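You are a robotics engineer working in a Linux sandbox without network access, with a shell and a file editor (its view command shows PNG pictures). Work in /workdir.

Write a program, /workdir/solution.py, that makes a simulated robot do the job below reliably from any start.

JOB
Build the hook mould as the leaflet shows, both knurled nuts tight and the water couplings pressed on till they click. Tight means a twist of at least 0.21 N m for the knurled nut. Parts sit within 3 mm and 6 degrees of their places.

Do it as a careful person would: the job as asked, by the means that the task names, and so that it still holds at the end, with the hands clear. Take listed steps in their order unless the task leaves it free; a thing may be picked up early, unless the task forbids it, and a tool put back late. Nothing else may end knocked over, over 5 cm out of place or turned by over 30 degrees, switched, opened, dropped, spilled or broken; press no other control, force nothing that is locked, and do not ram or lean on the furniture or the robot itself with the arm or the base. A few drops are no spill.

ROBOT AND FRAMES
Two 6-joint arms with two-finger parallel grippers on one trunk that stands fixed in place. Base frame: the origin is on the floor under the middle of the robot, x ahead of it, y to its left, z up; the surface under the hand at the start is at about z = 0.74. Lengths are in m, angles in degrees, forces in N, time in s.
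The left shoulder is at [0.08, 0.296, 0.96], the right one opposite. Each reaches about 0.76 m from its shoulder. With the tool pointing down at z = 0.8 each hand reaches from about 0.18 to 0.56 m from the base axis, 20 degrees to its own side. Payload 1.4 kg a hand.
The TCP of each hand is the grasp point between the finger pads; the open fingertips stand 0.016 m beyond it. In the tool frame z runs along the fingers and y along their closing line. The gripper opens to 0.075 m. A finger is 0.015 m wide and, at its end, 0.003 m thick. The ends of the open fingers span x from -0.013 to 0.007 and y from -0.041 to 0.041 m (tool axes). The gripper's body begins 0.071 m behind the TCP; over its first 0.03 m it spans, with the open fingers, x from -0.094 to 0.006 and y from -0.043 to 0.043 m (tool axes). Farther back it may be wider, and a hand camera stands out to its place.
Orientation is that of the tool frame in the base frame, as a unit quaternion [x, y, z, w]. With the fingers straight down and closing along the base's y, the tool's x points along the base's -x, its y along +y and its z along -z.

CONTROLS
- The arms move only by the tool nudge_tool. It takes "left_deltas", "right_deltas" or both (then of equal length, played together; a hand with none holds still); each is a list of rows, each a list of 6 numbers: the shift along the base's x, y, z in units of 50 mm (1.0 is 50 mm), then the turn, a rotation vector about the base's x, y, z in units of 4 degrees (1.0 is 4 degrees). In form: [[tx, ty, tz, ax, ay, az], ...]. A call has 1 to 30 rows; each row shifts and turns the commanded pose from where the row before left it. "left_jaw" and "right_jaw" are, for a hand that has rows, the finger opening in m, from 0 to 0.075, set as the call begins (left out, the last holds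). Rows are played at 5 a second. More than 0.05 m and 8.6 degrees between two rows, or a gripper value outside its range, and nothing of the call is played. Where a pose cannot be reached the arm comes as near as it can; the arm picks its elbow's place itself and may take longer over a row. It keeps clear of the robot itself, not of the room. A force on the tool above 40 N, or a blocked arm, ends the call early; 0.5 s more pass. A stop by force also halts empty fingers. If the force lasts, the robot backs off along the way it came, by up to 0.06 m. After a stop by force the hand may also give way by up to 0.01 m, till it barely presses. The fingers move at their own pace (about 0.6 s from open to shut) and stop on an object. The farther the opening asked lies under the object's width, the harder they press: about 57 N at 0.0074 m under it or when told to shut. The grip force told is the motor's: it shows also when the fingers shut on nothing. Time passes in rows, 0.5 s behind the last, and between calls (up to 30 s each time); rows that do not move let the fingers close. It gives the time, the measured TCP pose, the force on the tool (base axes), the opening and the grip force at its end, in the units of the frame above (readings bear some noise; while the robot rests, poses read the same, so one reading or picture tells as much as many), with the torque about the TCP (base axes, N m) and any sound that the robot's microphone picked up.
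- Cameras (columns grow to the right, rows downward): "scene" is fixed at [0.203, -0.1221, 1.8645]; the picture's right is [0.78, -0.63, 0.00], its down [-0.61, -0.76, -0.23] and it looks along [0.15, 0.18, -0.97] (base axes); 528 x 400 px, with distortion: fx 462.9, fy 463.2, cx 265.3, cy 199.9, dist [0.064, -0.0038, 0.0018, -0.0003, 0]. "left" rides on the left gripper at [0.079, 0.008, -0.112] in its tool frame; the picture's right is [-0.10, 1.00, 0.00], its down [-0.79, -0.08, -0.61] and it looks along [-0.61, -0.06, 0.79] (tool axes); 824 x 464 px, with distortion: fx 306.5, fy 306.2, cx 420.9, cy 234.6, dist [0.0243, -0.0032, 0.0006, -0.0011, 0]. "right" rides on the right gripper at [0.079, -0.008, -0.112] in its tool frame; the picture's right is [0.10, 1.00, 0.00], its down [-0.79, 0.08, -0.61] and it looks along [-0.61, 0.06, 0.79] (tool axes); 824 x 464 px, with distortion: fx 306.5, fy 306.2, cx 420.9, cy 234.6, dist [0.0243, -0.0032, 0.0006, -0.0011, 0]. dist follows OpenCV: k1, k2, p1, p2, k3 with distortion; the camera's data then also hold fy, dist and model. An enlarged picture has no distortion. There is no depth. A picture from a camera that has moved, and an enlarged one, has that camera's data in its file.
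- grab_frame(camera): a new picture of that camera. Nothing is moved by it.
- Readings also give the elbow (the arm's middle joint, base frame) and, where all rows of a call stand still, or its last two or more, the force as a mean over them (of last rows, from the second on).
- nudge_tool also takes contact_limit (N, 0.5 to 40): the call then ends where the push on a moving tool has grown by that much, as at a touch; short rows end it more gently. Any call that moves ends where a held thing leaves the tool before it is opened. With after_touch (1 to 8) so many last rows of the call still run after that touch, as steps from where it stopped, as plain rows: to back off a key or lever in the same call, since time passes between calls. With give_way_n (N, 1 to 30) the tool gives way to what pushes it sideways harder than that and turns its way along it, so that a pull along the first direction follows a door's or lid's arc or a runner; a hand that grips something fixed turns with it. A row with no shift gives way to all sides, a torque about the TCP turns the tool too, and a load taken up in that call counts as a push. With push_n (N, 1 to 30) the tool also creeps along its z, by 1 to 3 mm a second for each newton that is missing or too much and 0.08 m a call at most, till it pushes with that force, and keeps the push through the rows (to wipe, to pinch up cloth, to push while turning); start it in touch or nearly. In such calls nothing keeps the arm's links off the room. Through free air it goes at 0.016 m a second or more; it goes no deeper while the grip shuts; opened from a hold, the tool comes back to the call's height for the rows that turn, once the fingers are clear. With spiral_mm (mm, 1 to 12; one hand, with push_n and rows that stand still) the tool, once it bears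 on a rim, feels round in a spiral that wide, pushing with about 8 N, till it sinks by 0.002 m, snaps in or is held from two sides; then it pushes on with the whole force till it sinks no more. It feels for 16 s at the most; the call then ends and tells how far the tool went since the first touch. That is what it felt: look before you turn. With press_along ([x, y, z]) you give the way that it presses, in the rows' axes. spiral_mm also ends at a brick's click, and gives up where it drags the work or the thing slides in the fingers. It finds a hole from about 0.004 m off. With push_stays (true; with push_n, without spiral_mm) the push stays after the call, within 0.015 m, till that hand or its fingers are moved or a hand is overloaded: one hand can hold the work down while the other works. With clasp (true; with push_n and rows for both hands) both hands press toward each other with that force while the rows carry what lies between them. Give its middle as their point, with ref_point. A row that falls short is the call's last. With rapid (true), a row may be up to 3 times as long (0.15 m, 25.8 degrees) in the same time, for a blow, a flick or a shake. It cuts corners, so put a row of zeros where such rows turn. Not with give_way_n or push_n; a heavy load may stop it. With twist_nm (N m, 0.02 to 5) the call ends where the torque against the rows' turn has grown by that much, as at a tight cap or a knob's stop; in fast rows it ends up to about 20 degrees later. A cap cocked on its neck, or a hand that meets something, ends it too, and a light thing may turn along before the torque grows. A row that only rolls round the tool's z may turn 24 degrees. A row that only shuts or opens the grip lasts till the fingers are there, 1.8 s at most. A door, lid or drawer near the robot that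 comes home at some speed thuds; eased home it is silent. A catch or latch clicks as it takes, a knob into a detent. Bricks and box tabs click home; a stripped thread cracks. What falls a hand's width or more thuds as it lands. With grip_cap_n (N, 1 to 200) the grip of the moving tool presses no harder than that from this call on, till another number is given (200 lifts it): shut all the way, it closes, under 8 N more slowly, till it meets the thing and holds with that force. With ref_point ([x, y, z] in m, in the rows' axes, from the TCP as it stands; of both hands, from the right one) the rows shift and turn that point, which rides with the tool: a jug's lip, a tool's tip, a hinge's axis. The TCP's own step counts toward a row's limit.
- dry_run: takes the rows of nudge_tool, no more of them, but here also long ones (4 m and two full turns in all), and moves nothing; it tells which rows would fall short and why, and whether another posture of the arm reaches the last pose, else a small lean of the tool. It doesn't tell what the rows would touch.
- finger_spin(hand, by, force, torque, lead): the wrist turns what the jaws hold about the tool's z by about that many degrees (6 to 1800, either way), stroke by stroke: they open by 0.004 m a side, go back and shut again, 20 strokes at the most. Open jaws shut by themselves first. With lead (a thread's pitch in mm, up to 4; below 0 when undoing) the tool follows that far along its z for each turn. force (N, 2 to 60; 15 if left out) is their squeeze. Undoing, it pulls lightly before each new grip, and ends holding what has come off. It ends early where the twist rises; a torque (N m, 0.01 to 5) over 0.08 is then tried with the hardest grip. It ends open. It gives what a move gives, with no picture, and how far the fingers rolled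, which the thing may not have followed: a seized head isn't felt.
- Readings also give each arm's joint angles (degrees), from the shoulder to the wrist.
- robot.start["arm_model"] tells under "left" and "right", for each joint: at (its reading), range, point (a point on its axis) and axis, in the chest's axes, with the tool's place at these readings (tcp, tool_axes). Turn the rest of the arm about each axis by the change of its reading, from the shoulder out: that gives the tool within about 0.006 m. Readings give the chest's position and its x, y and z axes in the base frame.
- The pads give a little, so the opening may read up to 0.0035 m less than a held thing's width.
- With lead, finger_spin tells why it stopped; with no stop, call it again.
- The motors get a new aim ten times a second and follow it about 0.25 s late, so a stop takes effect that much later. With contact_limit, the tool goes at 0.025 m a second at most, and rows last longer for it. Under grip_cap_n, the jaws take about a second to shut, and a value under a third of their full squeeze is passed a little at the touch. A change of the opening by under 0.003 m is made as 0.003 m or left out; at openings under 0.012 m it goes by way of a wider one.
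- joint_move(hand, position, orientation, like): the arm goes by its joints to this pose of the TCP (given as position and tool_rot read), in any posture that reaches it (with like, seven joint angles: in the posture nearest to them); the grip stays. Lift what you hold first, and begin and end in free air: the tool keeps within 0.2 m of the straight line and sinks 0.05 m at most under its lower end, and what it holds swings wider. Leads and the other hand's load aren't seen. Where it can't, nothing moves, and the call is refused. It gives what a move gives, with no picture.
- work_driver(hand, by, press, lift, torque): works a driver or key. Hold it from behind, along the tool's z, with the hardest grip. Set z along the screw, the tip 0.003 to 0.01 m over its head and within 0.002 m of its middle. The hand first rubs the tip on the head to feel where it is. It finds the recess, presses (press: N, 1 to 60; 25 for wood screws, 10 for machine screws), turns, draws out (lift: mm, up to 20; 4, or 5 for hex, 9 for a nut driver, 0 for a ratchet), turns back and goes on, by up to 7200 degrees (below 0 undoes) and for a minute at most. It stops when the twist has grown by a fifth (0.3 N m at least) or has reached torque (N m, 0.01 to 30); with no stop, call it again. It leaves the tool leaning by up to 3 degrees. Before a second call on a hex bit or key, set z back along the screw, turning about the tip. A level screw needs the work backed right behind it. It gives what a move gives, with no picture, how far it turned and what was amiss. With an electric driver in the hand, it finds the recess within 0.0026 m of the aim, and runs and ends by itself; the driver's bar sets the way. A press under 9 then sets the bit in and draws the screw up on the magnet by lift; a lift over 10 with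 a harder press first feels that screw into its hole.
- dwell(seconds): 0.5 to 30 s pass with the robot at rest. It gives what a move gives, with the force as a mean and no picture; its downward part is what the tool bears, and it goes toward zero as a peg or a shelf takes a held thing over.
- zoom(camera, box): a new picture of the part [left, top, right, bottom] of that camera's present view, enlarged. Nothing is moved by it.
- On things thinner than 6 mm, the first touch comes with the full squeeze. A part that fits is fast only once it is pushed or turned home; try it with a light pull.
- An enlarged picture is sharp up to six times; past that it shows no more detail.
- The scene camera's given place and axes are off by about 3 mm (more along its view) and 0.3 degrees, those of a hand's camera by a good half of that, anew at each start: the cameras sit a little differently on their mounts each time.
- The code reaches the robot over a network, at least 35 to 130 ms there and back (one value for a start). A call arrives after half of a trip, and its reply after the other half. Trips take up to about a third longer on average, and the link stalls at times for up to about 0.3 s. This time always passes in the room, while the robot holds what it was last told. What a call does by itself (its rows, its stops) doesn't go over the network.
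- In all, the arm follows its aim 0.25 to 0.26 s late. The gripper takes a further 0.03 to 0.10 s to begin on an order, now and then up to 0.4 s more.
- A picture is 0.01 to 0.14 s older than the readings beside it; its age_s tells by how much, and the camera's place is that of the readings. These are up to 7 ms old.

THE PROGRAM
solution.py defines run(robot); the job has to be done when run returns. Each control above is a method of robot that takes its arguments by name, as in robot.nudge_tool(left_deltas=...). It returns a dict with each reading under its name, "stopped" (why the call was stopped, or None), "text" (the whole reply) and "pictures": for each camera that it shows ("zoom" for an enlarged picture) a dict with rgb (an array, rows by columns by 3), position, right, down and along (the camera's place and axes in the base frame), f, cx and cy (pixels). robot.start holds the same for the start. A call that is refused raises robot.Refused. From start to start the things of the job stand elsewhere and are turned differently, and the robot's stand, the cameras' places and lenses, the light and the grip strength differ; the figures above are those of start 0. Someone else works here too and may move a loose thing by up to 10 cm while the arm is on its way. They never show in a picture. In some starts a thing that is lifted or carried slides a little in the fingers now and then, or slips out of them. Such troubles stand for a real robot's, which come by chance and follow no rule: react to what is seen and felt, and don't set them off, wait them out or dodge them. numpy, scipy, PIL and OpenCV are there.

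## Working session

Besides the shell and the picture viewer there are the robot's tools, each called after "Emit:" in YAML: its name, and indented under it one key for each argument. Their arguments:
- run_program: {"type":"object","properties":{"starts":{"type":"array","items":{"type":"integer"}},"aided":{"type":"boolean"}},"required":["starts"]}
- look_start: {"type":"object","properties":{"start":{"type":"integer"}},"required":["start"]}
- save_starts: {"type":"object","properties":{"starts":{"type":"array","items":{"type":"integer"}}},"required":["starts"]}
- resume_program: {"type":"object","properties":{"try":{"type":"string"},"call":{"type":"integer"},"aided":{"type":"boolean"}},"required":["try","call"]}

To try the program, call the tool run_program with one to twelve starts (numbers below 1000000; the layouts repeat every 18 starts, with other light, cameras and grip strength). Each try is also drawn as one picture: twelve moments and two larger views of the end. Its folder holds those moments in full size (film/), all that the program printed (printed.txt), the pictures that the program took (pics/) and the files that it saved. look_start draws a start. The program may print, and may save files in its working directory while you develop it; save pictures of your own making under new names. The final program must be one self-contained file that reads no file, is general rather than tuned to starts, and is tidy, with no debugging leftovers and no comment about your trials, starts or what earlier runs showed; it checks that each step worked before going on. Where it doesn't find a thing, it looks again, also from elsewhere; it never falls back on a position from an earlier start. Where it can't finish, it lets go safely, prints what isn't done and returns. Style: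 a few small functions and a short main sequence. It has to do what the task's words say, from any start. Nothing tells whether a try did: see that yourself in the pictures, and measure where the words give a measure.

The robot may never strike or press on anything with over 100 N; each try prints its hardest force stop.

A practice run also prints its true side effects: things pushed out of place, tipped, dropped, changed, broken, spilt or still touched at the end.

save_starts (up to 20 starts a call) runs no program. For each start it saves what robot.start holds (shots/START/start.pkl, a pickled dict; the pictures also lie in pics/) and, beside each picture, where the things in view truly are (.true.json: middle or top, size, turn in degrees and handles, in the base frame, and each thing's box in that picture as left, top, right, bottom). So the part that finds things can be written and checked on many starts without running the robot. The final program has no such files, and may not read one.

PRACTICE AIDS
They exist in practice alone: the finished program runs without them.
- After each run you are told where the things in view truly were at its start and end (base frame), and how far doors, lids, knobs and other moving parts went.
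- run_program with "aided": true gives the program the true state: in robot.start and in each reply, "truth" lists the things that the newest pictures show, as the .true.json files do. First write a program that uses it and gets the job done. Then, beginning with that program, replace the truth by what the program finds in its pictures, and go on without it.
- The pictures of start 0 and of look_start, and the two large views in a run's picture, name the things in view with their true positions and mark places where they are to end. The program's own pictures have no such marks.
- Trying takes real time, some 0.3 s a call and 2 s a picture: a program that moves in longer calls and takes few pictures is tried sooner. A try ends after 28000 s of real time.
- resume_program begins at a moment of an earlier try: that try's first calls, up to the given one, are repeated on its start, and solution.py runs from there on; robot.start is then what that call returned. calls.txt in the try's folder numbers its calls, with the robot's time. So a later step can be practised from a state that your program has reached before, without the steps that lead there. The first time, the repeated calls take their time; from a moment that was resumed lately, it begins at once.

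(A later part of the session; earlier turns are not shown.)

```bash
cd /workdir && cat src/f_world.py src/g_plan.py
```

```text
class World:
    """What the robot believes: the base, the loose things on the table and the parts built in."""

    def __init__(self, arms):
        self.arms, self.base, self.loose, self.built = arms, None, [], {}
        self.table, self.fallen, self.lost_at = np.zeros(GRID.shape[:2], np.uint8), set(), {}
        self.dropped, self.failures = {}, []

    def bodies(self):
        return [self.base, *self.built, *self.loose]

    def missing(self, kind):
        held = [arm.held for arm in self.arms if arm.held]
        return COUNTS[kind] - sum(b.kind == kind for b in self.bodies() + held)

    def cloud(self, without=None):
        """Points on all obstacles. Far places where no table was seen count as the leaflet's slope."""
        unknown = cv2.morphologyEx(np.uint8(GRID[..., 0] > 540) * (1 - self.table), cv2.MORPH_OPEN, np.ones((9, 9)))
        depth = 5 * cv2.distanceTransform(unknown, cv2.DIST_L2, 3)[::2, ::2]
        slope = (GRID[::2, ::2] + depth[..., None] * (0, 0, 1.7))[(depth > 0) & (depth < 130)]
        return np.vstack([slope] + [apply(b.pose, b.shape.skin) for b in self.bodies() if b is not without])

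    def calibrate(self, views):
        """Learn a fresh arm's errors from its views of the base, and find the things in them."""
        best = 0, None, None
        for view in views:
            best = max(best, (*find_base(view), view), key=lambda b: b[0])
            if best[0] > 50:
                break
        merit, seen_from_base, view = best
        if merit < 25:
            return False
        if self.base is None:
            T = view.hand.pose @ inv(seen_from_base)
            self.base = Body("base", flat(*T[:2, 3], TABLE, heading(T)))
        options = [self.base.pose @ flat(0, 0, 0, a) @ seen_from_base for a in (0, 180)]
        self.update(view, min(options, key=lambda T: norm(to_twist(inv(T) @ view.hand.pose))))
        self.search(view)
        done, rest = [view], [v for v in views if v is not view]
        while rest:
            view = min(rest, key=lambda v: min(norm(v.q - d.q) for d in done))
            rest.remove(view)
            if self.update(view):
                self.search(view)
                done.append(view)
        return True

    def update(self, view, start=None, hints=()):
        """Fit the hand, what it holds and everything it sees. Tells whether the picture bears that out."""
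        arm, hand = view.arm, view.hand
        expected, prior, held = arm.model.tool(view.q), arm.model.expect(view.q), [arm.held] if arm.held else []
        hand.pose = expected if start is None else start
        if start is None and np.trace(prior[:3, :3]) > 6 and not held:
            hand.pose = inv(align(view, self.bodies(), [hand], hand.pose, prior)) @ hand.pose
        if start is None and self.astray(view, Hint(hand, prior, expected)):
            arm.model.loosen(0.5)
            prior = arm.model.expect(view.q)
        hints = [Hint(hand, prior, expected), *hints]
        for body in held:
            arm.feel(view)
            hints.append(Hint(body, np.full(6, 0.1), arm.grip, hand))
        bodies = [b for b in self.bodies() if b is self.base or view.inside(view.project(apply(b.pose, b.shape.skin[::5])), -20).any()] + held
        before, eye = {b: b.pose for b in bodies}, view.camera[:3, 3]
        hints += [resting(b, b.sigma, eye) for b in bodies if b in self.loose]
        hints += [self.built[b].hint(b) for b in bodies if b in self.built]
        result = fit([view], bodies, hints, [hand], reaches=(7, 4, 2))
        share = result.overall
        for body in bodies:
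            body.share = result.share[body] if result.seen[body] > min(0.12 * len(body.shape.points), 12) else None
            if share < 0.45 or result.share[body] < 0.45 or (held and body in self.loose):
                body.pose = before[body]
            elif body in self.loose:
                body.drop(eye)
                body.sigma = 0.6 + np.trace(result.covariance[body][:2, :2] / 2) ** 0.5
        SEEN(self, view, bodies, result, share)  #D
        if share < 0.45:
            return False
        arm.model.learn(view.q, hand.pose, result.covariance[hand])
        self.chart(view)
        return True

    def astray(self, view, hint):
        """Where the mould fits badly, try the hand some way off its expected pose, then the mould shifted on the table.

        Tells whether it was the hand, which is then put there.
        """
        arm, hand, mould, start = view.arm, view.hand, [self.base, *self.built], view.hand.pose
        others = [hand, *self.loose] + [Body(b.kind, start @ arm.grip) for b in [arm.held] if b]
        first, slid = fit([view], mould, [hint], others, (5, 2)), carry_twist(inv(self.base.pose) @ start) * (20, 20, 0, 0, 0, 7)
        wide = np.diag([3, 3, 3, 0.7, 0.7, 0.7]) ** 2
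        for doubt in (wide, slid @ slid.T + wide / 9) if first.overall < 0.55 and sum(first.seen.values()) > 120 else ():
            hand.pose = start
            hand.pose = inv(align(view, mould, others, start, doubt)) @ start
            share = fit([view], mould, [Hint(hand, doubt, start)], others, (5, 2)).overall
            NOTE("   astray", first.overall, share, to_twist(inv(start) @ hand.pose))  #D
            if doubt is wide and share > max(first.overall + 0.1, 0.5):
                return True
            if share > max(first.overall + 0.2, 0.58):
                shift = Body("base", start @ inv(hand.pose) @ self.base.pose).footing() @ inv(self.base.pose)
                NOTE("PRINT mould shifted", to_twist(inv(self.base.pose) @ shift @ self.base.pose))  #D
                for body in mould:
                    body.pose = shift @ body.pose
        hand.pose = start
        return False

    def chart(self, view):
        """Mark where the view shows the bare table or a known thing on it."""
        tints = unexplained(view, [view.hand])
        near = norm(GRID - view.camera[:3, 3]) < 2.5 * (view.camera[2, 3] - TABLE)
        bare = np.uint8(near & (tints_at(view, tints, GRID) == BARE))
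        self.table |= cv2.morphologyEx(bare, cv2.MORPH_OPEN, np.ones((5, 5)))
        for body in [self.base, *self.loose]:
            outline = cv2.convexHull(cells(apply(body.pose, np.vstack(body.shape.corners))).round().astype(np.int32))
            cv2.polylines(cv2.fillConvexPoly(self.table, outline, 1), [outline], True, 1, 5)

    def find(self, view, kinds, near=None, belief=None):
        """The thing of these kinds that the picture shows best besides the known bodies, if any.

        A belief takes part with a head start; a part that fell may lie in any stance, and on other things.
        """
        known, guesses = [*self.bodies(), view.hand], []
        tints = unexplained(view, known)
        for kind in kinds:
            for stance in STANCES[kind] if kind in self.fallen else STANCES[kind][:1]:
                guesses += candidates(view, tints, kind, stance, near)
                if kind in self.dropped:
                    guesses += candidates(view, tints, kind, stance, near, self.relief())
            if kind in self.dropped and (near is None or norm((self.dropped[kind][:3, 3] - near)[:2]) < 25):
                guesses += beneath(view, kind, self.dropped[kind])
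        found = [(merit(view, tints, body, known), body) for body in guesses]
        if belief:
            twin = Body(belief.kind, belief.pose, belief.stance, perched=belief.perched)
            found.append((1.12 * merit(view, tints, twin, known, 0.17), belief))
        return max([(0, None), *found], key=lambda f: f[0])[1]

    def relief(self):
        """How high the known things stand on each cell of GRID."""
        points = np.vstack([apply(b.pose, b.shape.skin) for b in self.bodies()])
        return cv2.morphologyEx(heights(points), cv2.MORPH_CLOSE, np.ones((3, 3)))

    def search(self, view, wanted=None):
        """Look again at the things that fit badly, forget those that are gone, and look for the missing."""
        for body in [b for b in self.loose if b.share is not None and b.share < 0.6]:
            self.loose.remove(body)
            tints = unexplained(view, [*self.bodies(), view.hand])
            if likeness(view, tints, body.shape, body.stance, body.footing()[None], 100)[0] > 0.33:
                near = body.footing()[:3, 3] if body.share > 0.35 or COUNTS[body.kind] > 1 else None
                self.loose.append(self.find(view, lookalikes(body.kind, wanted), near, body) or body)
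            else:
                self.lost_at[body.kind] = body.pose[:3, 3]
        for kind in SHAPES:
            while self.missing(kind) > 0 and (body := self.find(view, [kind])):
                self.loose.append(body)
        for body in self.loose:
            body.share = None

    def confirm(self, view, body):
        """Does a close view show the body about as it is believed to lie? If not, the belief is replaced."""
        self.loose.remove(body)
        best = self.find(view, lookalikes(body.kind), body.footing()[:3, 3], body)
        if best and best.kind == body.kind and best.stance is body.stance and best.perched == body.perched:
            yaw = yaw_between(best, body)
            if abs(yaw) < 8 and norm(best.pose[:3, 3] - body.pose[:3, 3]) < 12:
                yaw += heading(body.footing()) - heading(best.footing())
                body.pose, best = best.footing() @ flat(0, 0, 0, yaw) @ body.stance, body
        self.loose.append(best) if best else self.lose(body)
        return best is body

    def lose(self, body, dropped=False):
        """Note where a part was last; from now on it may lie in any stance."""
        self.lost_at[body.kind] = body.pose[:3, 3]
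        self.fallen.add(body.kind)
        if dropped:
            self.dropped[body.kind] = body.pose


def lookalikes(kind, wanted=None):
    """The kinds for which a thing may have been taken by mistake."""
    return [k for k, shape in SHAPES.items() if shape.tint == SHAPES[kind].tint and (k in (kind, wanted) or shape.tint == BLUE)]


def yaw_between(a, b):
    period = (TURNS[a.kind] or 1e-3) if lean(a.stance) < 1 else 360
    return (heading(a.footing()) - heading(b.footing()) + period / 2) % period - period / 2


class Seat:
    """Where a part belongs on an anchor, and how far above that it first meets a post, pin or rim."""

    def __init__(self, kind, anchor, place, entry):
        self.kind, self.anchor, self.place, self.entry = kind, anchor, place, entry
        self.lift = 9 if kind == "nut" else 0

    def poses(self):
        return [self.anchor.pose @ self.place @ flat(0, 0, 0, a) for a in range(0, 360, TURNS[self.kind] or 15)]

    def nearest(self, T):
        """The one of the seat's equivalent poses that is most like T."""
        place, period = self.anchor.pose @ self.place, TURNS[self.kind] or 1e-3
        return place @ flat(0, 0, 0, round(heading(inv(place) @ T) / period) * period)

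    def rise(self, body):
        """How far the body's highest corner stands above its place."""
        T = inv(self.nearest(body.pose)) @ body.pose
        return T[2, 3] - self.lift + np.abs(T[2, :2]) @ body.shape.high[:2]

    def hint(self, body):
        size = body.shape.high[:2].max()
        doubt = 0.4, 0.4, body.sigma, 50 * body.sigma / size, 50 * body.sigma / size, 20 / size
        return Hint(body, doubt, inv(self.anchor.pose) @ raised(self.nearest(body.pose), self.lift), self.anchor)


# ---------------------------------------------------------------- planning

HOVER = 55
ANY, ALONG, ACROSS = range(0, 180, 15), [90], [0]
ASKEW = 6  # the cost of a grasp that only serves to fetch a part nearer
PINCHES = {  # place along the part, height of the fingertips, directions of the closing line, width, cost
    "spacer": [(0, 14, ALONG, 30, 0), (0, 14, ACROSS, 56, 0.3), (0, 14, [65, 115], 50, ASKEW)],
    "ejector plate": [(0, 2.5, ACROSS, 50, 0), (0, 20, [69.7], 53, ASKEW)],
    "pocket plate": [(0, 3, ACROSS, 56, 0), (0, 11.3, ALONG, 21, ASKEW)],
    "cover plate": [(0, 2.5, ACROSS, 56, 0), (NIPPLE, 13.5, ANY, 7.2, ASKEW), (-NIPPLE, 13.5, ANY, 7.2, ASKEW)],
    "insert": [(0, 8.5, ACROSS, 48, 0), (0, 8.5, ALONG, 36, 1.5), (0, 6, [68, 112], 55, ASKEW), (0, 6, [20, 160], 62, ASKEW)],
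    "runner bar": [(0, 8.5, ACROSS, 48, 0), (0, 8.5, ALONG, 14, 1.5), (0, 6, [50, 70, 110, 130], 45, ASKEW)],
    "spring": [(0, 7, ANY, 15.6, 0)],
    "nut": [(0, 3.5, ANY, 29.4, 0)],
    "bush": [(0, 15, ANY, 22, 0)],
    "ring": [(0, 2.5, ANY, 46, 0)],
    "coupling": [(0, 4, ANY, 18, 0)],
}
BULK = HAND_POINTS[HAND_POINTS[:, 2] < 0]


def pinches(kind, stance):
    if lean(stance) < 1:
        return PINCHES[kind]
    corners = apply(stance, np.vstack(SHAPES[kind].corners))
    (length, width, _), middle = np.ptp(corners, axis=0), (corners[:, 0].max() + corners[:, 0].min()) / 2
    tip = max(apply(stance, (0, 0, WAISTS[kind]))[2] - 6, 2)
    if TURNS[kind]:
        return [(0, tip, ACROSS, width, 0), (0, tip, ALONG, length, 0)]
    if lean(stance) > 100:
        return [(0, tip, ANY, width, 0)]
    return [(0, tip, ACROSS, width, 0), (middle, tip, ALONG, length, ASKEW), (0, tip, [25, 155], width + 6, ASKEW + 2)]


def pinch(x, tip, yaw, tilt):
    """The hand's pose with the lowest corner of its fingers at the height `tip`."""
    return flat(x, 0, tip + 6 * np.abs(turn(1, tilt)[2]).sum(), yaw) @ pose(R=turn(1, 180 - tilt)) @ inv(PAD)


class Grasps:
    """The ways to take a part that rests in a stance, as poses of the hand in the part's frame."""

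    def __init__(self, kind, stance):
        rows = [(inv(stance) @ pinch(x, tip, yaw + flip, tilt), width, cost, np.inf if abs(x) > 20 else 8)
                for x, tip, yaws, width, cost in pinches(kind, stance)
                for tilt in (-36, -30, -20, -10, 0, 10, 20, 30, 40, 48, 54) for yaw in yaws for flip in (0, 180)]
        self.pose, self.width, self.cost, risk = map(np.array, zip(*rows))
        self.seats = (self.cost < ASKEW) & (lean(stance) < 1)
        self.risk = np.where((self.cost >= ASKEW) & ("plate" in kind), risk, 0)  # of lifting, rather than dragging


class Move:
    """Take a body by a grasp and bring it to a goal: its seat, or a stance on the table."""

    def __init__(self, cost, arm, body, grasps, index, goal, stance=None, slides=False):
        self.cost, self.arm, self.body, self.goal, self.stance = cost, arm, body, goal, stance
        self.origin = body.pose, body.stance
        self.grasp, self.width, self.drags = grasps.pose[index], grasps.width[index], slides and grasps.risk[index] > 0


def strain(arm, hands, rise):
    """How awkward poses of the hand are, also `rise` above; infinite where the arm cannot take them."""
    q = arm.model.roughly(hands)
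    room = np.minimum(margin(q), margin(arm.model.roughly(raised(hands, rise))))
    cost = np.where(room > 0, 25 / (room.clip(0, 30) + 2.5) - 0.77 + 5 * (1 + hands[..., 2, 2]), np.inf)
    possible = np.isfinite(cost)
    free = np.minimum(arm.model.room(q[possible]), 20)
    clear = (apply(hands[possible], BULK)[..., 2].min(1) > TABLE + 6) & (free > 0)
    cost[possible] += np.where(clear, 2 - free / 10 + 3 * arm.model.blind(q[possible]), np.inf)
    return cost


def clearance(bodies, cloud, limit=12.0):
    solids = Solids(bodies)
    low, high = (solids.centres - solids.radii[:, None]).min(0), (solids.centres + solids.radii[:, None]).max(0)
    return solids.distance(cloud[np.all((cloud > low - limit) & (cloud < high + limit), 1)], limit).min(initial=limit)


class Planner:
    """Finds the best move for one body: straight to a seat, or by way of a free spot on the table."""

    def __init__(self, world, body, goals, rise):
        self.world, self.body, self.goals, self.rise = world, body, np.array(goals), rise
        self.cloud, self.known = world.cloud(without=body), {}
        self.free = 5 * cv2.distanceTransform(world.table * (heights(self.cloud) == 0), cv2.DIST_L2, 3)

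    def crowding(self, place, grasp, width):
        wide, shut = (Body("hand", place @ grasp, shape=hand_shape(round(width + gap))) for gap in (8, 0))
        key = wide.pose.round(2).tobytes()
            room = min(clearance([wide, shut], self.cloud, 4.0), clearance([wide], apply(place, self.body.shape.skin), 3.5) + 0.5)
            self.known[key] = (4 - room) ** 2 / 2.5 if room > 0.8 else np.inf

    def costs(self, places, grasps, rise, careful=True):
        """The cost for each arm, place of the body and grasp."""
        batches = [some_places[:, None] @ grasps.pose for some_places in np.array_split(places, len(places) // 20 + 1)]
        cost = np.array([np.vstack([strain(arm, hands, rise) for hands in batches]) for arm in self.world.arms])
        for i, j in zip(*np.nonzero(np.isfinite(cost).any(0))) if careful else ():
            cost[:, i, j] += self.crowding(places[i], grasps.pose[j], grasps.width[j])
        return cost

    def seating(self, grasps):
        """The cost of fitting the body; a push bends the wrist least where that stands right above it."""
        lever = norm((grasps.pose @ inv(TCP))[:, :2, 3] - (grasps.pose @ PAD)[:, :2, 3])
        slant = 5 * (1 + grasps.pose[:, 2, 2]) + (lever / 70) ** 2
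        return self.costs(self.goals, grasps, self.rise) + np.where(grasps.seats, slant, np.inf)

    def room(self, poses):
        """How far the body keeps from other things and from unseen places, at each of many poses."""
        skin = self.body.shape.skin[some(len(self.body.shape.skin), 150)]
        return sample(self.free, cells(apply(poses, skin))).min(1)

    def spots(self, stance):
        """Poses of the body on free parts of the table, round the base and round its present place."""
        x, y, yaw = *self.body.pose[:2, 3], heading(self.body.footing())
        ranges = ((260, -450, 0), (560, 450, 360), 200), ((x - 160, y - 120, yaw - 70), (x + 10, y + 120, yaw + 70), 100)
        found = []
        for low, high, count in ranges:
            x, y, yaw = RANDOM.uniform(low, high, (4000, 3)).T
            spots = pose(np.c_[x, y, 0 * x + TABLE], turn(2, yaw)) @ stance
            found.append(spots[(self.room(spots) > 16) & (x > 250)][:count])
        return np.vstack(found)

    @functools.cache
    def prospects(self, stance):
        """For the body in a stance: its grasps, the work that follows each, free spots and the work left from each."""
        kind, stance = self.body.kind, STANCES[self.body.kind][stance]
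        grasps, spots = Grasps(kind, stance), self.spots(stance)
        then = self.seating(grasps).min(1, keepdims=True)
        for k, other in enumerate(STANCES[kind]):
            if lean(other) < lean(stance) - 1:
                *_, places, left = self.prospects(k)
                put = 3 + self.costs(places, grasps, HOVER, False) + left[:, None] + np.where(grasps.cost < ASKEW, 0, np.inf)
                then = np.minimum(then, put.min(1, keepdims=True, initial=np.inf))
        later = 30 + norm(spots[:, :2, 3] - self.goals[0, :2, 3]) / 50 + lean(stance) / 6
        left = (self.costs(spots, grasps, HOVER, False) + grasps.cost + then).min((0, 2))
        return grasps, grasps.cost + then, later, spots, np.minimum(left, later)

    def best(self):
        body, arms = self.body, self.world.arms
        grasps = Grasps(body.kind, body.stance)
        take = self.costs(body.pose[None], grasps, HOVER) + grasps.cost
        for arm, T in self.world.failures:
            take[arms.index(arm)] += 2 * (np.sum((body.pose @ grasps.pose * T)[:, :3, :3], (1, 2)) > 2.8)
        total = take + self.seating(grasps)
        a, g, n = np.unravel_index(total.argmin(), total.shape)
        moves = [Move(total[a, g, n], arms[a], body, grasps, n, self.goals[g])]
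        for k, stance in enumerate(STANCES[body.kind] if moves[0].cost > 4 else ()):
            if stance is body.stance or lean(stance) < lean(body.stance) - 1:
                moves += self.detours(grasps, take, k)
        return min(moves, key=lambda move: move.cost)

    def detours(self, grasps, take, k):
        """The most promising moves that set the body down in its k-th stance."""
        (again, then, later, spots, left), stance, moves = self.prospects(k), STANCES[self.body.kind][k], []
        slides = np.array([grasps.risk.any() and self.slides(spot) for spot in spots], bool)
        shift = norm(spots[:, :2, 3] - self.body.pose[:2, 3])[:, None] * np.where(grasps.risk, 0.01, 0.002)
        shift += np.where(slides[:, None], 0, grasps.risk)
        shift[:, (grasps.cost >= ASKEW) & (stance is not self.body.stance)] = np.inf
        total = (take + self.costs(spots, grasps, HOVER, False) + shift).min((0, 2)) + left
        for i in np.argsort(total)[:60]:
            if total[i] + 4.5 >= min([move.cost for move in moves], default=np.inf):
                break
            first = take + self.costs(spots[i:i + 1], grasps, HOVER) + shift[i]
            rest = min((self.costs(spots[i:i + 1], again, HOVER) + then).min(), later[i])
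            a, _, n = np.unravel_index(first.argmin(), first.shape)
            if np.isfinite(first.min()):
                moves.append(Move(3 + first.min() + rest, self.world.arms[a], self.body, grasps, n, spots[i], stance, slides[i]))
        return moves

    def slides(self, goal):
        """Is the way free to drag the body over the table to the goal?"""
        near = abs(heading(inv(self.body.pose) @ goal)) < 75 and not self.body.perched
        return near and self.room(between(self.body.pose, goal, 12)[1:]).min() > 6


def lookout(world, point, distance, across=None):
    """An arm and a pose for it, chosen with some chance, from which its camera sees a point."""
    stands = [turn(2, yaw) @ turn(1, 180 - tilt) for yaw in range(0, 360, 20) for tilt in (-20, -10, 0, 10, 20)]
    hands = np.array([pose(point, R) @ pose((0.45 * distance - 60, 0, 112 - distance)) for R in stands])
    cost = np.array([strain(arm, hands, 20) for arm in world.arms]) + RANDOM.uniform(0, 1.5, (2, len(hands)))
    if across is not None:
        cost += 8 * np.abs(hands[:, :3, 1] @ turn(2, across)[:, 1]) ** 2
    cloud = world.cloud()
    for a, i in zip(*np.unravel_index(np.argsort(cost, axis=None)[:40], cost.shape)):
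        if np.isfinite(cost[a, i]) and clearance([Body("hand", hands[i], shape=hand_shape(70))], cloud) > 11:
            return world.arms[a], hands[i]
    return None, None


def stroke(world, nut, chance):
    """The arm and the poses of its hand, relative to a nut, that make the longest handy turn round it."""
    options, place = [], pose(nut.pose[:3, 3])
    for arm in world.arms:
        for tilt in range(-30, 31, 10):
            hands = np.array([pinch(0, PINCHES["nut"][0][1], yaw, tilt) for yaw in range(0, -720, -8)])
            free = np.isfinite(strain(arm, place @ hands, 20)) & (margin(arm.model.roughly(place @ hands)) > 6)
            marks = "".join(map(str, 1 * free))
            run = max(marks.split("0"), key=len)[:25]
            options.append((len(run) - abs(tilt) / 3 - RANDOM.uniform(0, chance), arm, hands[marks.index(run):][:len(run)]))
    return max(options, key=lambda option: option[0])[1:]


def between(a, b, count):
    """Poses from a to b."""
    return a @ from_twists(np.linspace(0, 1, count + 1)[:, None] * to_twist(inv(a) @ b))


def route(world, arm, goal, gap):
    """Joint waypoints to the goal: the lowest way that keeps the hand and its load clear of everything."""
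    cloud, ends = world.cloud(), (arm.pose, arm.model.tool(goal))

    def room(q):
        T = arm.model.tool(q)
        bodies = [Body("hand", T, shape=hand_shape(round(gap)))] + [Body(b.kind, T @ arm.grip) for b in [arm.held] if b]
        lowest = min(apply(b.pose, np.vstack(b.shape.corners))[:, 2].min() for b in bodies)
        return min(clearance(bodies, cloud, 18.0), lowest - TABLE, arm.model.room(q) + 10)

    need, best = np.minimum([room(arm.q) - 1, room(goal) - 1], 15), (-np.inf, None)
    for level in min(T[2, 3] for T in ends) + np.array([0, 30, 60, 90, 120, 160, 220]):
        up, over = (arm.model.joints(raised(T, max(level - T[2, 3], 0))) for T in ends)
        across = enumerate(way := steps_between(up, over))
        least = min([room(q) - max(need.min(), 7.5 * min(k, len(way) - 1 - k, 2)) for k, q in across] +
                    [room(q) - n for leg, n in zip(((arm.q, up), (over, goal)), need) for q in steps_between(*leg)[1:-1]])
        best = max(best, (least, [up, up, over, over, goal]), key=lambda b: b[0])
        if least >= 0:
            break
    return best[1]


def steps_between(a, b):
    return np.linspace(a, b, int(np.abs(b - a) @ (9, 9, 8, 4.5, 3.5, 2) / 25) + 2)
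```

```bash
cd /workdir && cat src/h_work.py
```

```text
# ---------------------------------------------------------------- handling parts

def travel(world, arm, T, jaw=None):
    """Go to a pose (or to joint angles) round all obstacles, once the other arm is out of the way."""
    for other in world.arms:
        if other is not arm and norm(other.aim - parking(other)) > 1:
            other.play(route(world, other, parking(other), other.gap))
    if np.abs(arm.aim - arm.q).max() > (6 if arm.held else 2):
        arm.aim = arm.q
    path = route(world, arm, arm.model.joints(T) if T.ndim == 2 else T, max(arm.gap, jaw or 0))
    arm.play([q + (arm.aim - arm.q) * bool(arm.held) for q in path], jaw=jaw, rest=1)


def parking(arm):
    return np.array([30 * arm.side, -20, 75, 85, 0, 0.0])


def miss(arm, T):
    """How far the fingers, or the ends of what they hold, are off sideways, and how far too high."""
    span = min(arm.held.shape.high[:2].max(), 106) * (TURNS[arm.held.kind] > 0) if arm.held else 10
    point = (arm.grip if arm.held else PAD)[:3, 3]
    shift = apply(arm.pose, point) - apply(T, point)
    return norm(shift[:2]) + span * np.radians(abs(heading(arm.pose @ inv(T)))), shift[2]


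def settle(arm, T, tolerance, tries=7):
    """Work the soft arm onto a pose, but ease off if something holds it up. Gives how far off it stays."""
    goal, sag = arm.model.joints(T), arm.aim - arm.q
    for _ in range(tries):
        aside, above = miss(arm, T)
        if aside < tolerance and abs(above) < tolerance + 0.5:
            break
        if np.abs(arm.aim - arm.q - sag).max() > 4 + (arm.held.shape.high[0] / 20 if arm.held else 0):
            NOTE("PRINT held up", arm.aim - arm.q, sag, aside, above)  #D
            arm.play([arm.q + sag], step=15)
            break
        arm.play([arm.aim + (goal - arm.q) * (1 if norm(goal - arm.q) > 1.5 else 0.8)], step=15)
    return np.abs(miss(arm, T)).max()


def glance(world, arm):
    view = arm.look()
    view.good = world.update(view)
    return view


def survey(world, arm, attempt):
    """Look over the arm's side of the table, each attempt from slightly different places."""
    views = []
    for x, y, yaw in ((250, 90, 0), (250, 370, 0), (380, 390, 0), (430, 420, -90), (430, 220, -90), (360, 110, 0)):
        arm.play([arm.model.joints(flat(x + 10 * attempt, (y - 35 * attempt) * arm.side, 980, yaw * arm.side) @ DOWN)], jaw=0)
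        views.append(arm.look())
    arm.play([parking(arm)])
    return world.calibrate([views[i] for i in (5, 1, 2, 0, 4, 3)])


def pick(world, move):
    arm, body = move.arm, move.body
    planned, gap = body.pose, move.width + 11
    travel(world, arm, raised(planned @ move.grasp, HOVER), jaw=gap)
    body.sigma = max(body.sigma, 2.5)
    view = glance(world, arm)
    if not world.confirm(view, body):
        world.search(view)
        raise Trouble(f"the {body.kind} is not where it was")
    for height, tolerance in ((18, 1.5), (0, 0.9)):
        if not TURNS[body.kind] and lean(body.stance) < 1:
            body.pose = pose(body.pose[:3, 3], planned[:3, :3])
        if settle(arm, raised(body.pose @ move.grasp, height), tolerance) > 4.5 + height / 4:
            raise Trouble(f"the fingers do not get round the {body.kind}")
        if height:
            view = glance(world, arm)
            if (body.share or 0) < 0.35 and not arm.model.blind(arm.q):
                world.confirm(view, body)
                raise Trouble(f"the {body.kind} is no longer there")
    arm.jaw(0, GRIP.get(body.kind, 200))
    if not 0.25 * move.width < arm.gap < move.width + 2.5:
        raise Trouble(f"the fingers missed the {body.kind}")
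    arm.model.loosen(0.1)
    body.sigma = 2
    view = arm.look()
    world.update(view, hints=[Hint(body, (9, 0.3, 9, 9, 9, 9), inv(move.grasp), view.hand, move.grasp @ PAD)])
    world.loose.remove(body)
    arm.held, arm.grip, arm.fit_share = body, inv(view.hand.pose) @ body.pose, max(body.share or 0, 0.6)
    arm.unloaded = arm.model.errors.copy(), arm.model.doubt.copy()
    arm.model.loosen(0.03 + body.shape.high[0] / 600)


def let_go(world, arm, gap, rise):
    """Open the fingers without a jerk and draw them straight up."""
    arm.play([arm.q], step=15)
    if arm.held:
        arm.held, (arm.model.errors, arm.model.doubt) = None, arm.unloaded
    arm.jaw(gap)
    T = arm.pose
    arm.play([arm.model.joints(raised(T, h)) for h in np.linspace(0, rise, 5)[1:]], step=15)


def lower(arm, T, top, bottom):
    """Let the held part down from `top` to `bottom` above its place. Gives the height at which it stays."""
    height = top
    while height > bottom:
        height = max(height - (3 if top - height < 8 else 8), bottom)
        arm.play([arm.aim + arm.model.joints(raised(T, height)) - arm.q], step=10)
        NOTE("   lower", height, miss(arm, T))  #D
        if miss(arm, T)[1] > height + 4:
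            break
    return miss(arm, T)[1]


def bear(arm, T, loads, step=25):
    """Lean on what is touched, over the pose T, with one load (force and torque in base axes) after another."""
    q = arm.model.joints(raised(T, miss(arm, T)[1]))
    give = leverage(q, arm.grip[:3, 3] if arm.held else (0, 0, 16)) / STIFFNESS[:, None]
    arm.play([q + arm.sag + give @ load for load in np.reshape(loads, (-1, 6))], step)
    return miss(arm, T)


def circling(arm, side, down):
    """Loads that press down while they push round in a circle and twist to and fro."""
    twist = side * 0.07 * bool(arm.held and TURNS[arm.held.kind])
    return [(side * np.cos(a), side * np.sin(a), -down, 0, 0, twist * np.sin(2.5 * a)) for a in np.arange(17) * np.pi / 4]


def rub(arm, T):
    """Rub the held part round on what stops it, ever harder, till it sinks or slides too far."""
    start = bear(arm, T, (0, 0, -2.5, 0, 0, 0))[1]
    for side in (0.8, 1.1, 1.4, 1.8, 2.3, 3, 4):
        aside, height = bear(arm, T, circling(arm, side, 2.5))
        NOTE("   rub", side, aside, height)  #D
        if height < start - 2 or aside > 4 + side:
            break
    return bear(arm, T, (0, 0, -2.5, 0, 0, 0))[1] < start - 2


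def clicked(arm):
    return "snap" in arm.heard or "click" in arm.heard


def press(arm, T, force):
    """Press the held part home, ever harder, till it clicks or the force is reached."""
    for down in np.linspace(0, force, 4)[1:] if force <= 20 else (8, 15, 20, 24, force):
        bear(arm, T, circling(arm, 1.5, down))
        NOTE("   press", down, miss(arm, T), arm.heard)  #D
        if clicked(arm):
            break
    return bear(arm, T, (0, 0, 0, 0, 0, 0))[1]


def line_up(world, arm, target, height, tolerance):
    """Bring the held part over its place, by sight."""
    for above in (height + 8, height, height):
        settle(arm, raised(target() @ inv(arm.grip), above), tolerance + (above - height) / 8)
        glance(world, arm)
        NOTE("   lined", above, miss(arm, target() @ inv(arm.grip)))  #D
        if above == height and miss(arm, target() @ inv(arm.grip))[0] < tolerance:
            break
    settle(arm, raised(target() @ inv(arm.grip), height), tolerance)
    arm.sag = arm.aim - arm.q


def put_in(world, move, seat):
    arm, body = move.arm, move.body
    tolerance = PLAY.get(body.kind, 0.9)

    def target():
        return seat.nearest(move.goal)

    settle(arm, raised(arm.pose, 25), 3)
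    side = target() @ inv(arm.grip) @ pose((0, 45 * (body.shape.high[0] > 50), 0))
    travel(world, arm, raised(side, seat.entry + 18))
    glance(world, arm)
    for attempt in range(4):
        line_up(world, arm, target, seat.entry + 2.5, tolerance)
        T, arm.heard = target() @ inv(arm.grip), ""
        height = lower(arm, T, seat.entry + 2.5, -4)
        snug = SNUG.get(body.kind, 1)
        while height > snug and rub(arm, T):
            height = lower(arm, T, miss(arm, T)[1], -4)
        if height < snug + 2.5:
            height = press(arm, T, PRESS.get(body.kind, 6))
        NOTE("   ended", height)  #D
        limit = 5.8 if body.shape.high[0] > 50 else 3.2 + 1.2 * attempt + 2 * (body.kind == "spring")
        if clicked(arm) if body.kind == "coupling" else height < seat.lift + limit:
            break
        arm.play([arm.model.joints(raised(T, seat.entry + 8)) + arm.sag], step=10)
    else:
        raise Trouble(f"the {body.kind} does not go in")
    body.pose, world.built[body] = arm.pose @ arm.grip, seat
    body.pose = raised(seat.nearest(body.pose), seat.lift)
    let_go(world, arm, move.width + 7, 45)
    if not inspect(world, arm, body) and body.kind != "coupling":
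        del world.built[body]
        body.pose = raised(seat.nearest(body.pose), seat.entry + 5)
        world.lose(body, dropped=True)
        raise Trouble(f"the {body.kind} has not gone right down")


def twist(arm, path, size):
    """Turn the gripped nut along a path, `size` waypoints at a time. Gives how far it went and the last torque."""
    for k in range(size, len(path) + size - 1, size):
        try:
            arm.play(path[k - size + 1:k + 1], step=26)
        except Trouble:
            return k, 0
        torque = STIFFNESS[5] * (arm.aim - arm.sag - arm.q)[5]
        NOTE("   stroke", k, "gap", arm.gap, torque, arm.aim - arm.sag - arm.q, np.array(arm.reply[arm.name + "_moment"]))  #D
        if torque > TIGHT:
            break
    return k, torque


def screw(world, nut, chance, till=None):
    """Turn a nut down to `till` mm above its seat, or till it is tight. Tells whether it already was."""
    (arm, hands), seat = stroke(world, nut, chance), world.built[nut]
    travel(world, arm, raised(pose(nut.pose[:3, 3]) @ hands[0], 28), jaw=44)
    for count in range(16):
        nut.sigma = 1.5
        if glance(world, arm).good and (nut.share or 0) > 0.4:
            seat.lift = max((inv(seat.nearest(nut.pose)) @ nut.pose)[2, 3], 0)
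        nut.pose, nut.sigma = raised(pose(nut.pose[:3, 3] * (1, 1, 0)), seat.nearest(nut.pose)[2, 3] + seat.lift), 0.5
        NOTE("   nut", count, seat.lift)  #D
        if till and seat.lift < till:
            return let_go(world, arm, 44, 30)
        poses = [raised(nut.pose @ H, max(-seat.lift, -k / 30)) for k, H in enumerate(hands)]
        if not count:
            settle(arm, raised(poses[0], 17), 2.5)
        if settle(arm, poses[0], 1.5) > 4:
            raise Trouble("the fingers do not get round a nut")
        arm.sag = arm.aim - arm.q
        path = [arm.model.joints(T) + arm.sag for T in poses]
        arm.jaw(0)
        if not 25 < arm.gap < 32:
            raise Trouble("the fingers missed a nut")
        k, torque = twist(arm, path, len(path) - 1 if seat.lift > 2.3 else 2)
        if torque > TIGHT and seat.lift < 2.3:
            let_go(world, arm, 44, 30)
            return count == 0 and k <= 4
        arm.play([arm.q + arm.sag], step=15)
        arm.jaw(44)
        arm.play(path[:k][::-1], step=26)
        seat.lift = max(seat.lift - k / 30, 0)
    raise Trouble("a nut does not get tight")


def tighten(world):
    """Bring both nuts near the cover, which one alone would tip; then tighten them in turn till both stay tight."""
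    nuts, turns, failures = [b for b in world.built if b.kind == "nut"], 0, 0
    while turns < 10 and failures < 5:
        try:
            if screw(world, nuts[turns % 2], 6 * failures, 2.3 if turns < 2 else None) and turns > 2:
                return True
            turns += 1
        except Trouble as trouble:
            print(trouble)
            clear_hands(world)
            failures += 1
    return False


def inspect(world, arm, body):
    """Check that a built-in part has gone right down; a plate is looked at from the side."""
    seat = world.built[body]
    for attempt in range(3):
        if attempt or body.shape.high[0] > 50:
            arm, T = lookout(world, body.pose[:3, 3], 210, heading(world.base.pose))
            travel(world, arm, T, jaw=70)
        body.sigma = 1.5
        glance(world, arm)
        body.sigma = 0.2
        NOTE("   seated", body.share, seat.rise(body), to_twist(inv(seat.nearest(body.pose)) @ body.pose))  #D
        if seat.rise(body) < 2.8 + attempt / 2 and (body.share or 0) > 0.45:
            return True
    return False


def put_down(world, move):
    arm, body = move.arm, move.body
    T = move.goal @ inv(arm.grip)
    if move.drags:
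        arm.play([arm.model.joints(P @ inv(arm.grip)) for P in between(body.pose, move.goal, 12)], step=10)
    else:
        settle(arm, raised(arm.pose, 25), 3)
        travel(world, arm, raised(T, 25))
        glance(world, arm)
        settle(arm, raised(T, 6), 2)
        lower(arm, T, 6, -12)
    body.pose, body.stance, body.sigma, body.perched = arm.pose @ arm.grip, move.stance, 3, False
    body.pose = body.footing() @ body.stance
    world.loose.append(body)
    world.fallen.add(body.kind)
    let_go(world, arm, move.width + 9, 45)
    glance(world, arm)


def clear_hands(world):
    """Open the fingers of the hand at work and lift it."""
    for arm in [a for a in world.arms if norm(a.aim - parking(a)) > 1] * 3:
        try:
            return let_go(world, arm, max(arm.gap + 10, 30), 30)
        except Trouble as trouble:
            print(trouble)


def recover(world, move, slipped):
    """Leave the hand empty and clear of everything after a step has failed."""
    arm, body = move.arm, move.body
    if not slipped:
        world.failures.append((arm, move.origin[0] @ move.grasp))
    if arm.held and not slipped and arm.gap > 0.25 * move.width:
        (move.goal, move.stance), move.drags = move.origin, False
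        try:
            return put_down(world, move)
        except Trouble as trouble:
            print(trouble)
    if arm.held:
        body.pose = arm.pose @ arm.grip
        world.lose(body, dropped=True)
    clear_hands(world)


def hunt(world, kind):
    """Look for a missing part: round the place where it was last, then all over the table."""
    grid = np.array([(x, y, TABLE) for x in (270, 430, 590) for y in range(-525, 526, 150)])
    last = np.r_[world.lost_at.get(kind, world.base.pose[:3, 3])[:2], TABLE]
    around = [last + (70 * k * np.cos(a), 70 * k * np.sin(a), 0) for k, a in zip((0, 0, 1, 1, 1, 1), np.arange(6) * np.pi / 2)]
    for point in [*around, *grid[np.argsort(norm(grid - last))]]:
        arm, T = lookout(world, point, RANDOM.uniform(220, 280))
        if arm:
            travel(world, arm, T, jaw=70)
            view = glance(world, arm)
            if view.good:
                world.search(view, kind)
        if any(b.kind == kind for b in world.loose):
            return True
    world.fallen.add(kind)
    world.dropped.setdefault(kind, pose(last))
    return False


TIGHT = 0.35  # N m at the wrist, of which its friction takes less than 0.1
GRIP = {"spring": 20}
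PRESS = {"nut": 3, "insert": 20, "runner bar": 15, "spring": 3, "bush": 15, "ring": 15, "coupling": 28}
SNUG = {"insert": 4.7, "runner bar": 4.7, "spring": 4.7, "bush": 8.3, "ring": 4.7, "coupling": 6.5, "nut": 10.5}
PLAY = {"insert": 0.8, "runner bar": 0.6, "bush": 0.6, "ring": 0.8}
STEPS = (  # part, the part that carries it, its places on that, height above them of the first touch
    ("spacer", "base", [flat(k * POST, 0, 16) for k in (-1, 1)], 82),
    ("ejector plate", "base", [flat(0, 0, 16)], 30),
    ("spring", "base", [flat(k * GUIDE, 0, 26) for k in (-1, 1)], 18),
    ("pocket plate", "base", [flat(0, 0, 46)], 52),
    ("insert", "pocket plate", [flat(x, 0, 10, 180 * (x < 0)) for x in POCKETS], 15),
    ("runner bar", "pocket plate", [flat(0, 0, 10)], 6),
    ("cover plate", "base", [flat(0, 0, 72)], 26),
    ("nut", "base", [flat(k * POST, 0, 84) for k in (-1, 1)], 14),
    ("bush", "cover plate", [flat(0, 0, 0.5)], 11.5),
    ("ring", "bush", [flat(0, 0, 11.5)], 18.5),
    ("coupling", "cover plate", [flat(k * NIPPLE, 0, 12) for k in (-1, 1)], 10),
)


def open_seats(world, kind, carrier, places, entry):
    anchor = next(b for b in world.bodies() if b.kind == carrier)
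    taken = [seat.place for seat in world.built.values()]
    return [Seat(kind, anchor, place, entry) for place in places if not any(place is t for t in taken)]


def choose(world, seats):
    goals = [T for seat in seats for T in seat.poses()]
    bodies = [b for b in world.loose if b.kind == seats[0].kind]
    move = min((Planner(world, b, goals, seats[0].entry + 20).best() for b in bodies), key=lambda m: m.cost)
    if not np.isfinite(move.cost):
        world.loose.remove(move.body)
        world.lose(move.body)
        raise Trouble(f"there is no way to take the {move.body.kind}")
    return move, min(seats, key=lambda s: norm((s.poses()[0] - move.goal)[:3, 3]))


def build(world, step):
    """Put in all parts of one kind, trying again after whatever goes wrong."""
    kind = step[0]
    for _ in range(8 * len(step[2]) + 14):
        seats, move = open_seats(world, *step), None
        if not seats:
            return True
        MARK(world, kind)  #D
        try:
            if not any(b.kind == kind for b in world.loose) and not any(hunt(world, kind) for _ in range(3)):
                print(f"no {kind} was found")
                return False
            move, seat = choose(world, seats)
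            PLAN(world, move)  #D
            pick(world, move)
            put_in(world, move, seat) if move.stance is None else put_down(world, move)
            world.failures.clear()
        except Trouble as trouble:
            print(trouble)
            if move:
                recover(world, move, "left the tool" in str(trouble))
    return False


def assemble(world):
    """Do the leaflet's steps in their order. Gives what is left undone."""
    undone = []
    for k, step in enumerate(STEPS):
        if step[0] == STOP: return MARK(world, STOP)  #D
        if not build(world, step):
            return undone + [f"the {later[0]}" for later in STEPS[k:]]
        if step[0] == "nut" and not tighten(world):
            undone.append("tightening the nuts")
    return undone


def withdraw(world):
    for arm in world.arms:
        try:
            arm.play(route(world, arm, parking(arm), arm.gap) if world.base else [parking(arm)])
        except Trouble as trouble:
            print(trouble)


def run(robot):
    world = World([Arm(robot, name) for name in ("left", "right")])
    withdraw(world)
    if all(any(survey(world, arm, attempt) for attempt in range(4)) for arm in world.arms):
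        undone = assemble(world)
    else:
        undone = ["everything, as the mould base was not found"]
    withdraw(world)
    print("Not done: " + ", ".join(undone) if undone else "The mould is built.")
```

```bash
cd /workdir && cat ed.py lg.py st.py && ls runs | tail -15 && python lg.py runs/044_start237 1140 1165 -v | cut -c1-260
```

```text
def sub(f,a,b):
    f='/workdir/src/'+[x for x in __import__('os').listdir('/workdir/src') if x[0]==f][0] if len(f)==1 else f
    s=open(f).read();assert s.count(a)==1,(f,s.count(a),a);open(f,'w').write(s.replace(a,b))
def cut(f,a,b,new):
    f='/workdir/src/'+[x for x in __import__('os').listdir('/workdir/src') if x[0]==f][0] if len(f)==1 else f
    s=open(f).read();i=s.index(a);j=s.index(b,i+1) if b else len(s);open(f,'w').write(s[:i]+new+s[j:])
import sys,glob,re
# lg.py run [from [to]] [-v]: condensed log
a=[x for x in sys.argv[1:] if x[0]!='-'];d=sorted(glob.glob(f'runs/*{a[0]}'))[-1];lo,hi=(list(map(int,a[1:]))+[0,99999][len(a)-1:])
prev=None
for l in open(d+'/log.txt'):
    n=int(l.split()[0]) if l.split()[0].isdigit() else lo
    if not lo<=n<=hi: continue
    if '-v' not in sys.argv:
        if re.match(r'\d+ +(lower|lined|lag|feel|press)',l): continue
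        m=re.match(r'\d+ +look . ([\d.]+)/\d+ hand \([^)]*\)(?: [a-z ]+ ([\d.]+)/)?',l)
        if m and float(m[1])>0.55 and float(m[2] or 1)>0.55 and '-l' not in sys.argv: continue
    print(re.sub(' +',' ',l.rstrip())[:230])
import sys,glob,re
# st.py run: one block per start
for d in sorted(glob.glob(f'runs/{sys.argv[1]}_*'),key=lambda d:int(d.split('start')[1])):
    L=open(d+'/log.txt').read().split('\n');marks=[l for l in L if ' MARK ' in l];s=int(d.split('start')[1])
    print('==',d[5:],'L%d'%(s%18),marks[-1] if marks else '',L[-2][:40],'rubs',sum(' rub ' in l for l in L),'short',sum('short by' in l for l in L),'stage',sum('stage' in l for l in L));kind=''
    n=0
    for l in L:
        if ' MARK ' in l: kind=l.split('MARK ')[1].split(' t=')[0]
        m=re.match(r'\d+ +seated (\S+) (\S+)',l);e=re.match(r'\d+ +ended (\S+)',l)
        if 'PRINT' in l or (m and (m[1]=='None' or float(m[1])<0.45 or float(m[2])>2.5)) or (e and float(e[1])>3.5):
            n+=1
            if n<=int((sys.argv+[8])[2]): print('  ',kind,'|',re.sub(' +',' ',l).replace('PRINT ','').replace('; the commanded pose is now the measured one','').replace(' (the readings are from after the stop)','')[:130])
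042_start217
043_start207
044_start235
044_start236
044_start237
044_start238
044_start239
044_start240
044_start241
044_start243
044_start244
044_start247
044_start250
044_start251
045_start243Traceback (most recent call last):
  File "/workdir/lg.py", line 3, in <module>
    a=[x for x in sys.argv[1:] if x[0]!='-'];d=sorted(glob.glob(f'runs/*{a[0]}'))[-1];lo,hi=(list(map(int,a[1:]))+[0,99999][len(a)-1:])
                                               ~~~~~~~~~~~~~~~~~~~~~~~~~~~~~~~~~~^^^^
IndexError: list index out of range
```

```bash
cd /workdir && python lg.py 044_start237 1135 1185 -v | cut -c1-240; python lg.py 044_start238 -v | grep -n -B6 -A3 "held up" | cut -c1-220 | head -70
```

```text
1136 look l 0.68/577 hand (0.5 0.4 0.1 0.1 -0.0 0.0) coupling 0.64/34
1138 look l 0.61/410 hand (-0.7 0.2 -0.2 0.2 -0.1 -0.1) coupling 0.66/43
1141 astray 0.54 0.55 (0.8 -0.2 1.2 0.2 -0.9 -0.1)
1141 astray 0.54 0.54 (0.9 0.0 0.9 0.2 -0.4 0.0)
1141 look l 0.59/291 hand (0.6 0.2 0.1 -0.0 -0.1 0.1) coupling 0.68/31
1145 feel 0.68 [np.float64(0.71)] (-0.1 -0.0 0.0 0.0 -0.2 -0.0)
1145 look l 0.61/163 hand (0.4 0.7 0.1 -0.1 0.0 0.0) coupling 0.71/32
1147 lower 3 (3.4 3.9)
1148 lower 0 (0.6 0.8)
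1149 lower -3 (0.6 0.2)
1150 lower -11 (3.8 -1.1)
1154 look l 0.64/229 hand (-0.7 -0.1 -0.0 0.0 -0.1 -0.2) coupling 0.74/34
1154 MARK coupling t=1752 cpu=163
1154 PLAN left coupling (303.5 180.6) cost 6.65 w 18.00 tilt 36 to (297.9 69.6) stage 90>0 tilt 54
1156 look l 0.65/174 hand (0.3 -0.9 0.3 0.2 0.2 0.1) coupling 0.73/32
1158 look l 0.68/151 hand (-1.0 0.2 -0.5 -0.1 -0.1 0.1) coupling 0.72/43
1159 ! nudge_tool stopped in row 2 (left hand): the arm was blocked; the commanded pose is now the measured one the left forearm leant on something, up to 10 N
1159 PRINT stopped in row 2 (left hand): the arm was blocked; the commanded pose is now the measured one
1162 MARK coupling t=1769 cpu=168
1162 PLAN right coupling (303.8 181.3) cost 7.11 w 18.00 tilt 54 to (484.5 -157.5) stage 90>0 tilt 36
1165 look r 0.55/60 hand (-0.3 -0.1 0.0 0.0 -0.0 -0.0) coupling 0.66/60
1167 look r 0.56/64 hand (-0.3 -0.5 0.2 0.0 0.1 -0.0) coupling 0.66/52
1172 look r 0.60/60 hand (-0.1 -0.3 1.1 -0.0 -0.1 -0.0) coupling 0.73/46
1178 feel 0.73 [np.float64(0.82)] (0.1 0.2 0.2 0.0 1.0 0.0)
1178 look r 0.69/331 hand (1.0 0.6 -0.0 -0.0 -0.0 -0.1) coupling 0.82/44
1180 lower 3 (1.7 1.1)
1181 lower 0 (1.3 1.9)
1182 lower -3 (1.3 1.1)
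674-1107 lower -11 (0.9 -0.3)
675-1111 look l 0.55/125 hand (0.8 0.9 -0.4 -0.1 -0.0 -0.2) coupling 0.45/49
676-1111 MARK coupling t=1760 cpu=132
677-1111 PLAN left coupling (345.1 333.4) cost 6.52 w 18.00 tilt 36 to (336.4 377.7) stage 90>0 tilt 54
678-1113 look l 0.64/134 hand (0.3 -0.2 0.3 0.1 0.0 -0.0) coupling 0.75/31
679-1115 look l 0.59/38 hand (-0.1 0.0 0.0 -0.0 -0.0 -0.0) coupling 0.77/38
680:1121 PRINT held up (0.7 4.1 0.1 -3.3 0.1 0.5) (0.4 -0.2 -0.0 0.3 0.2 0.4) 1.74 3.07
681-1122 PRINT the fingers do not get round the coupling
682-1125 MARK coupling t=1787 cpu=145
683-1125 PLAN left coupling (339.2 334.8) cost 8.47 w 18.00 tilt 36 to (343.4 361.4) stage 90>0 tilt 54
684-1127 look l 0.51/55 hand (-0.1 -0.0 -0.1 0.0 -0.0 0.0) coupling 0.75/33
685-1130 look l 0.58/39 hand (-0.0 0.0 0.0 0.0 -0.0 -0.0) coupling 0.76/39
686:1134 PRINT held up (-0.5 4.5 0.6 -2.2 -0.0 0.3) (0.3 -0.3 0.0 -0.2 0.2 -0.1) 3.95 6.42
687-1135 PRINT the fingers do not get round the coupling
688-1138 MARK coupling t=1812 cpu=157
689-1138 PLAN left coupling (339.5 334.5) cost 9.45 w 18.00 tilt 0 to (326.3 338.1) stage 90>90 tilt 0
```

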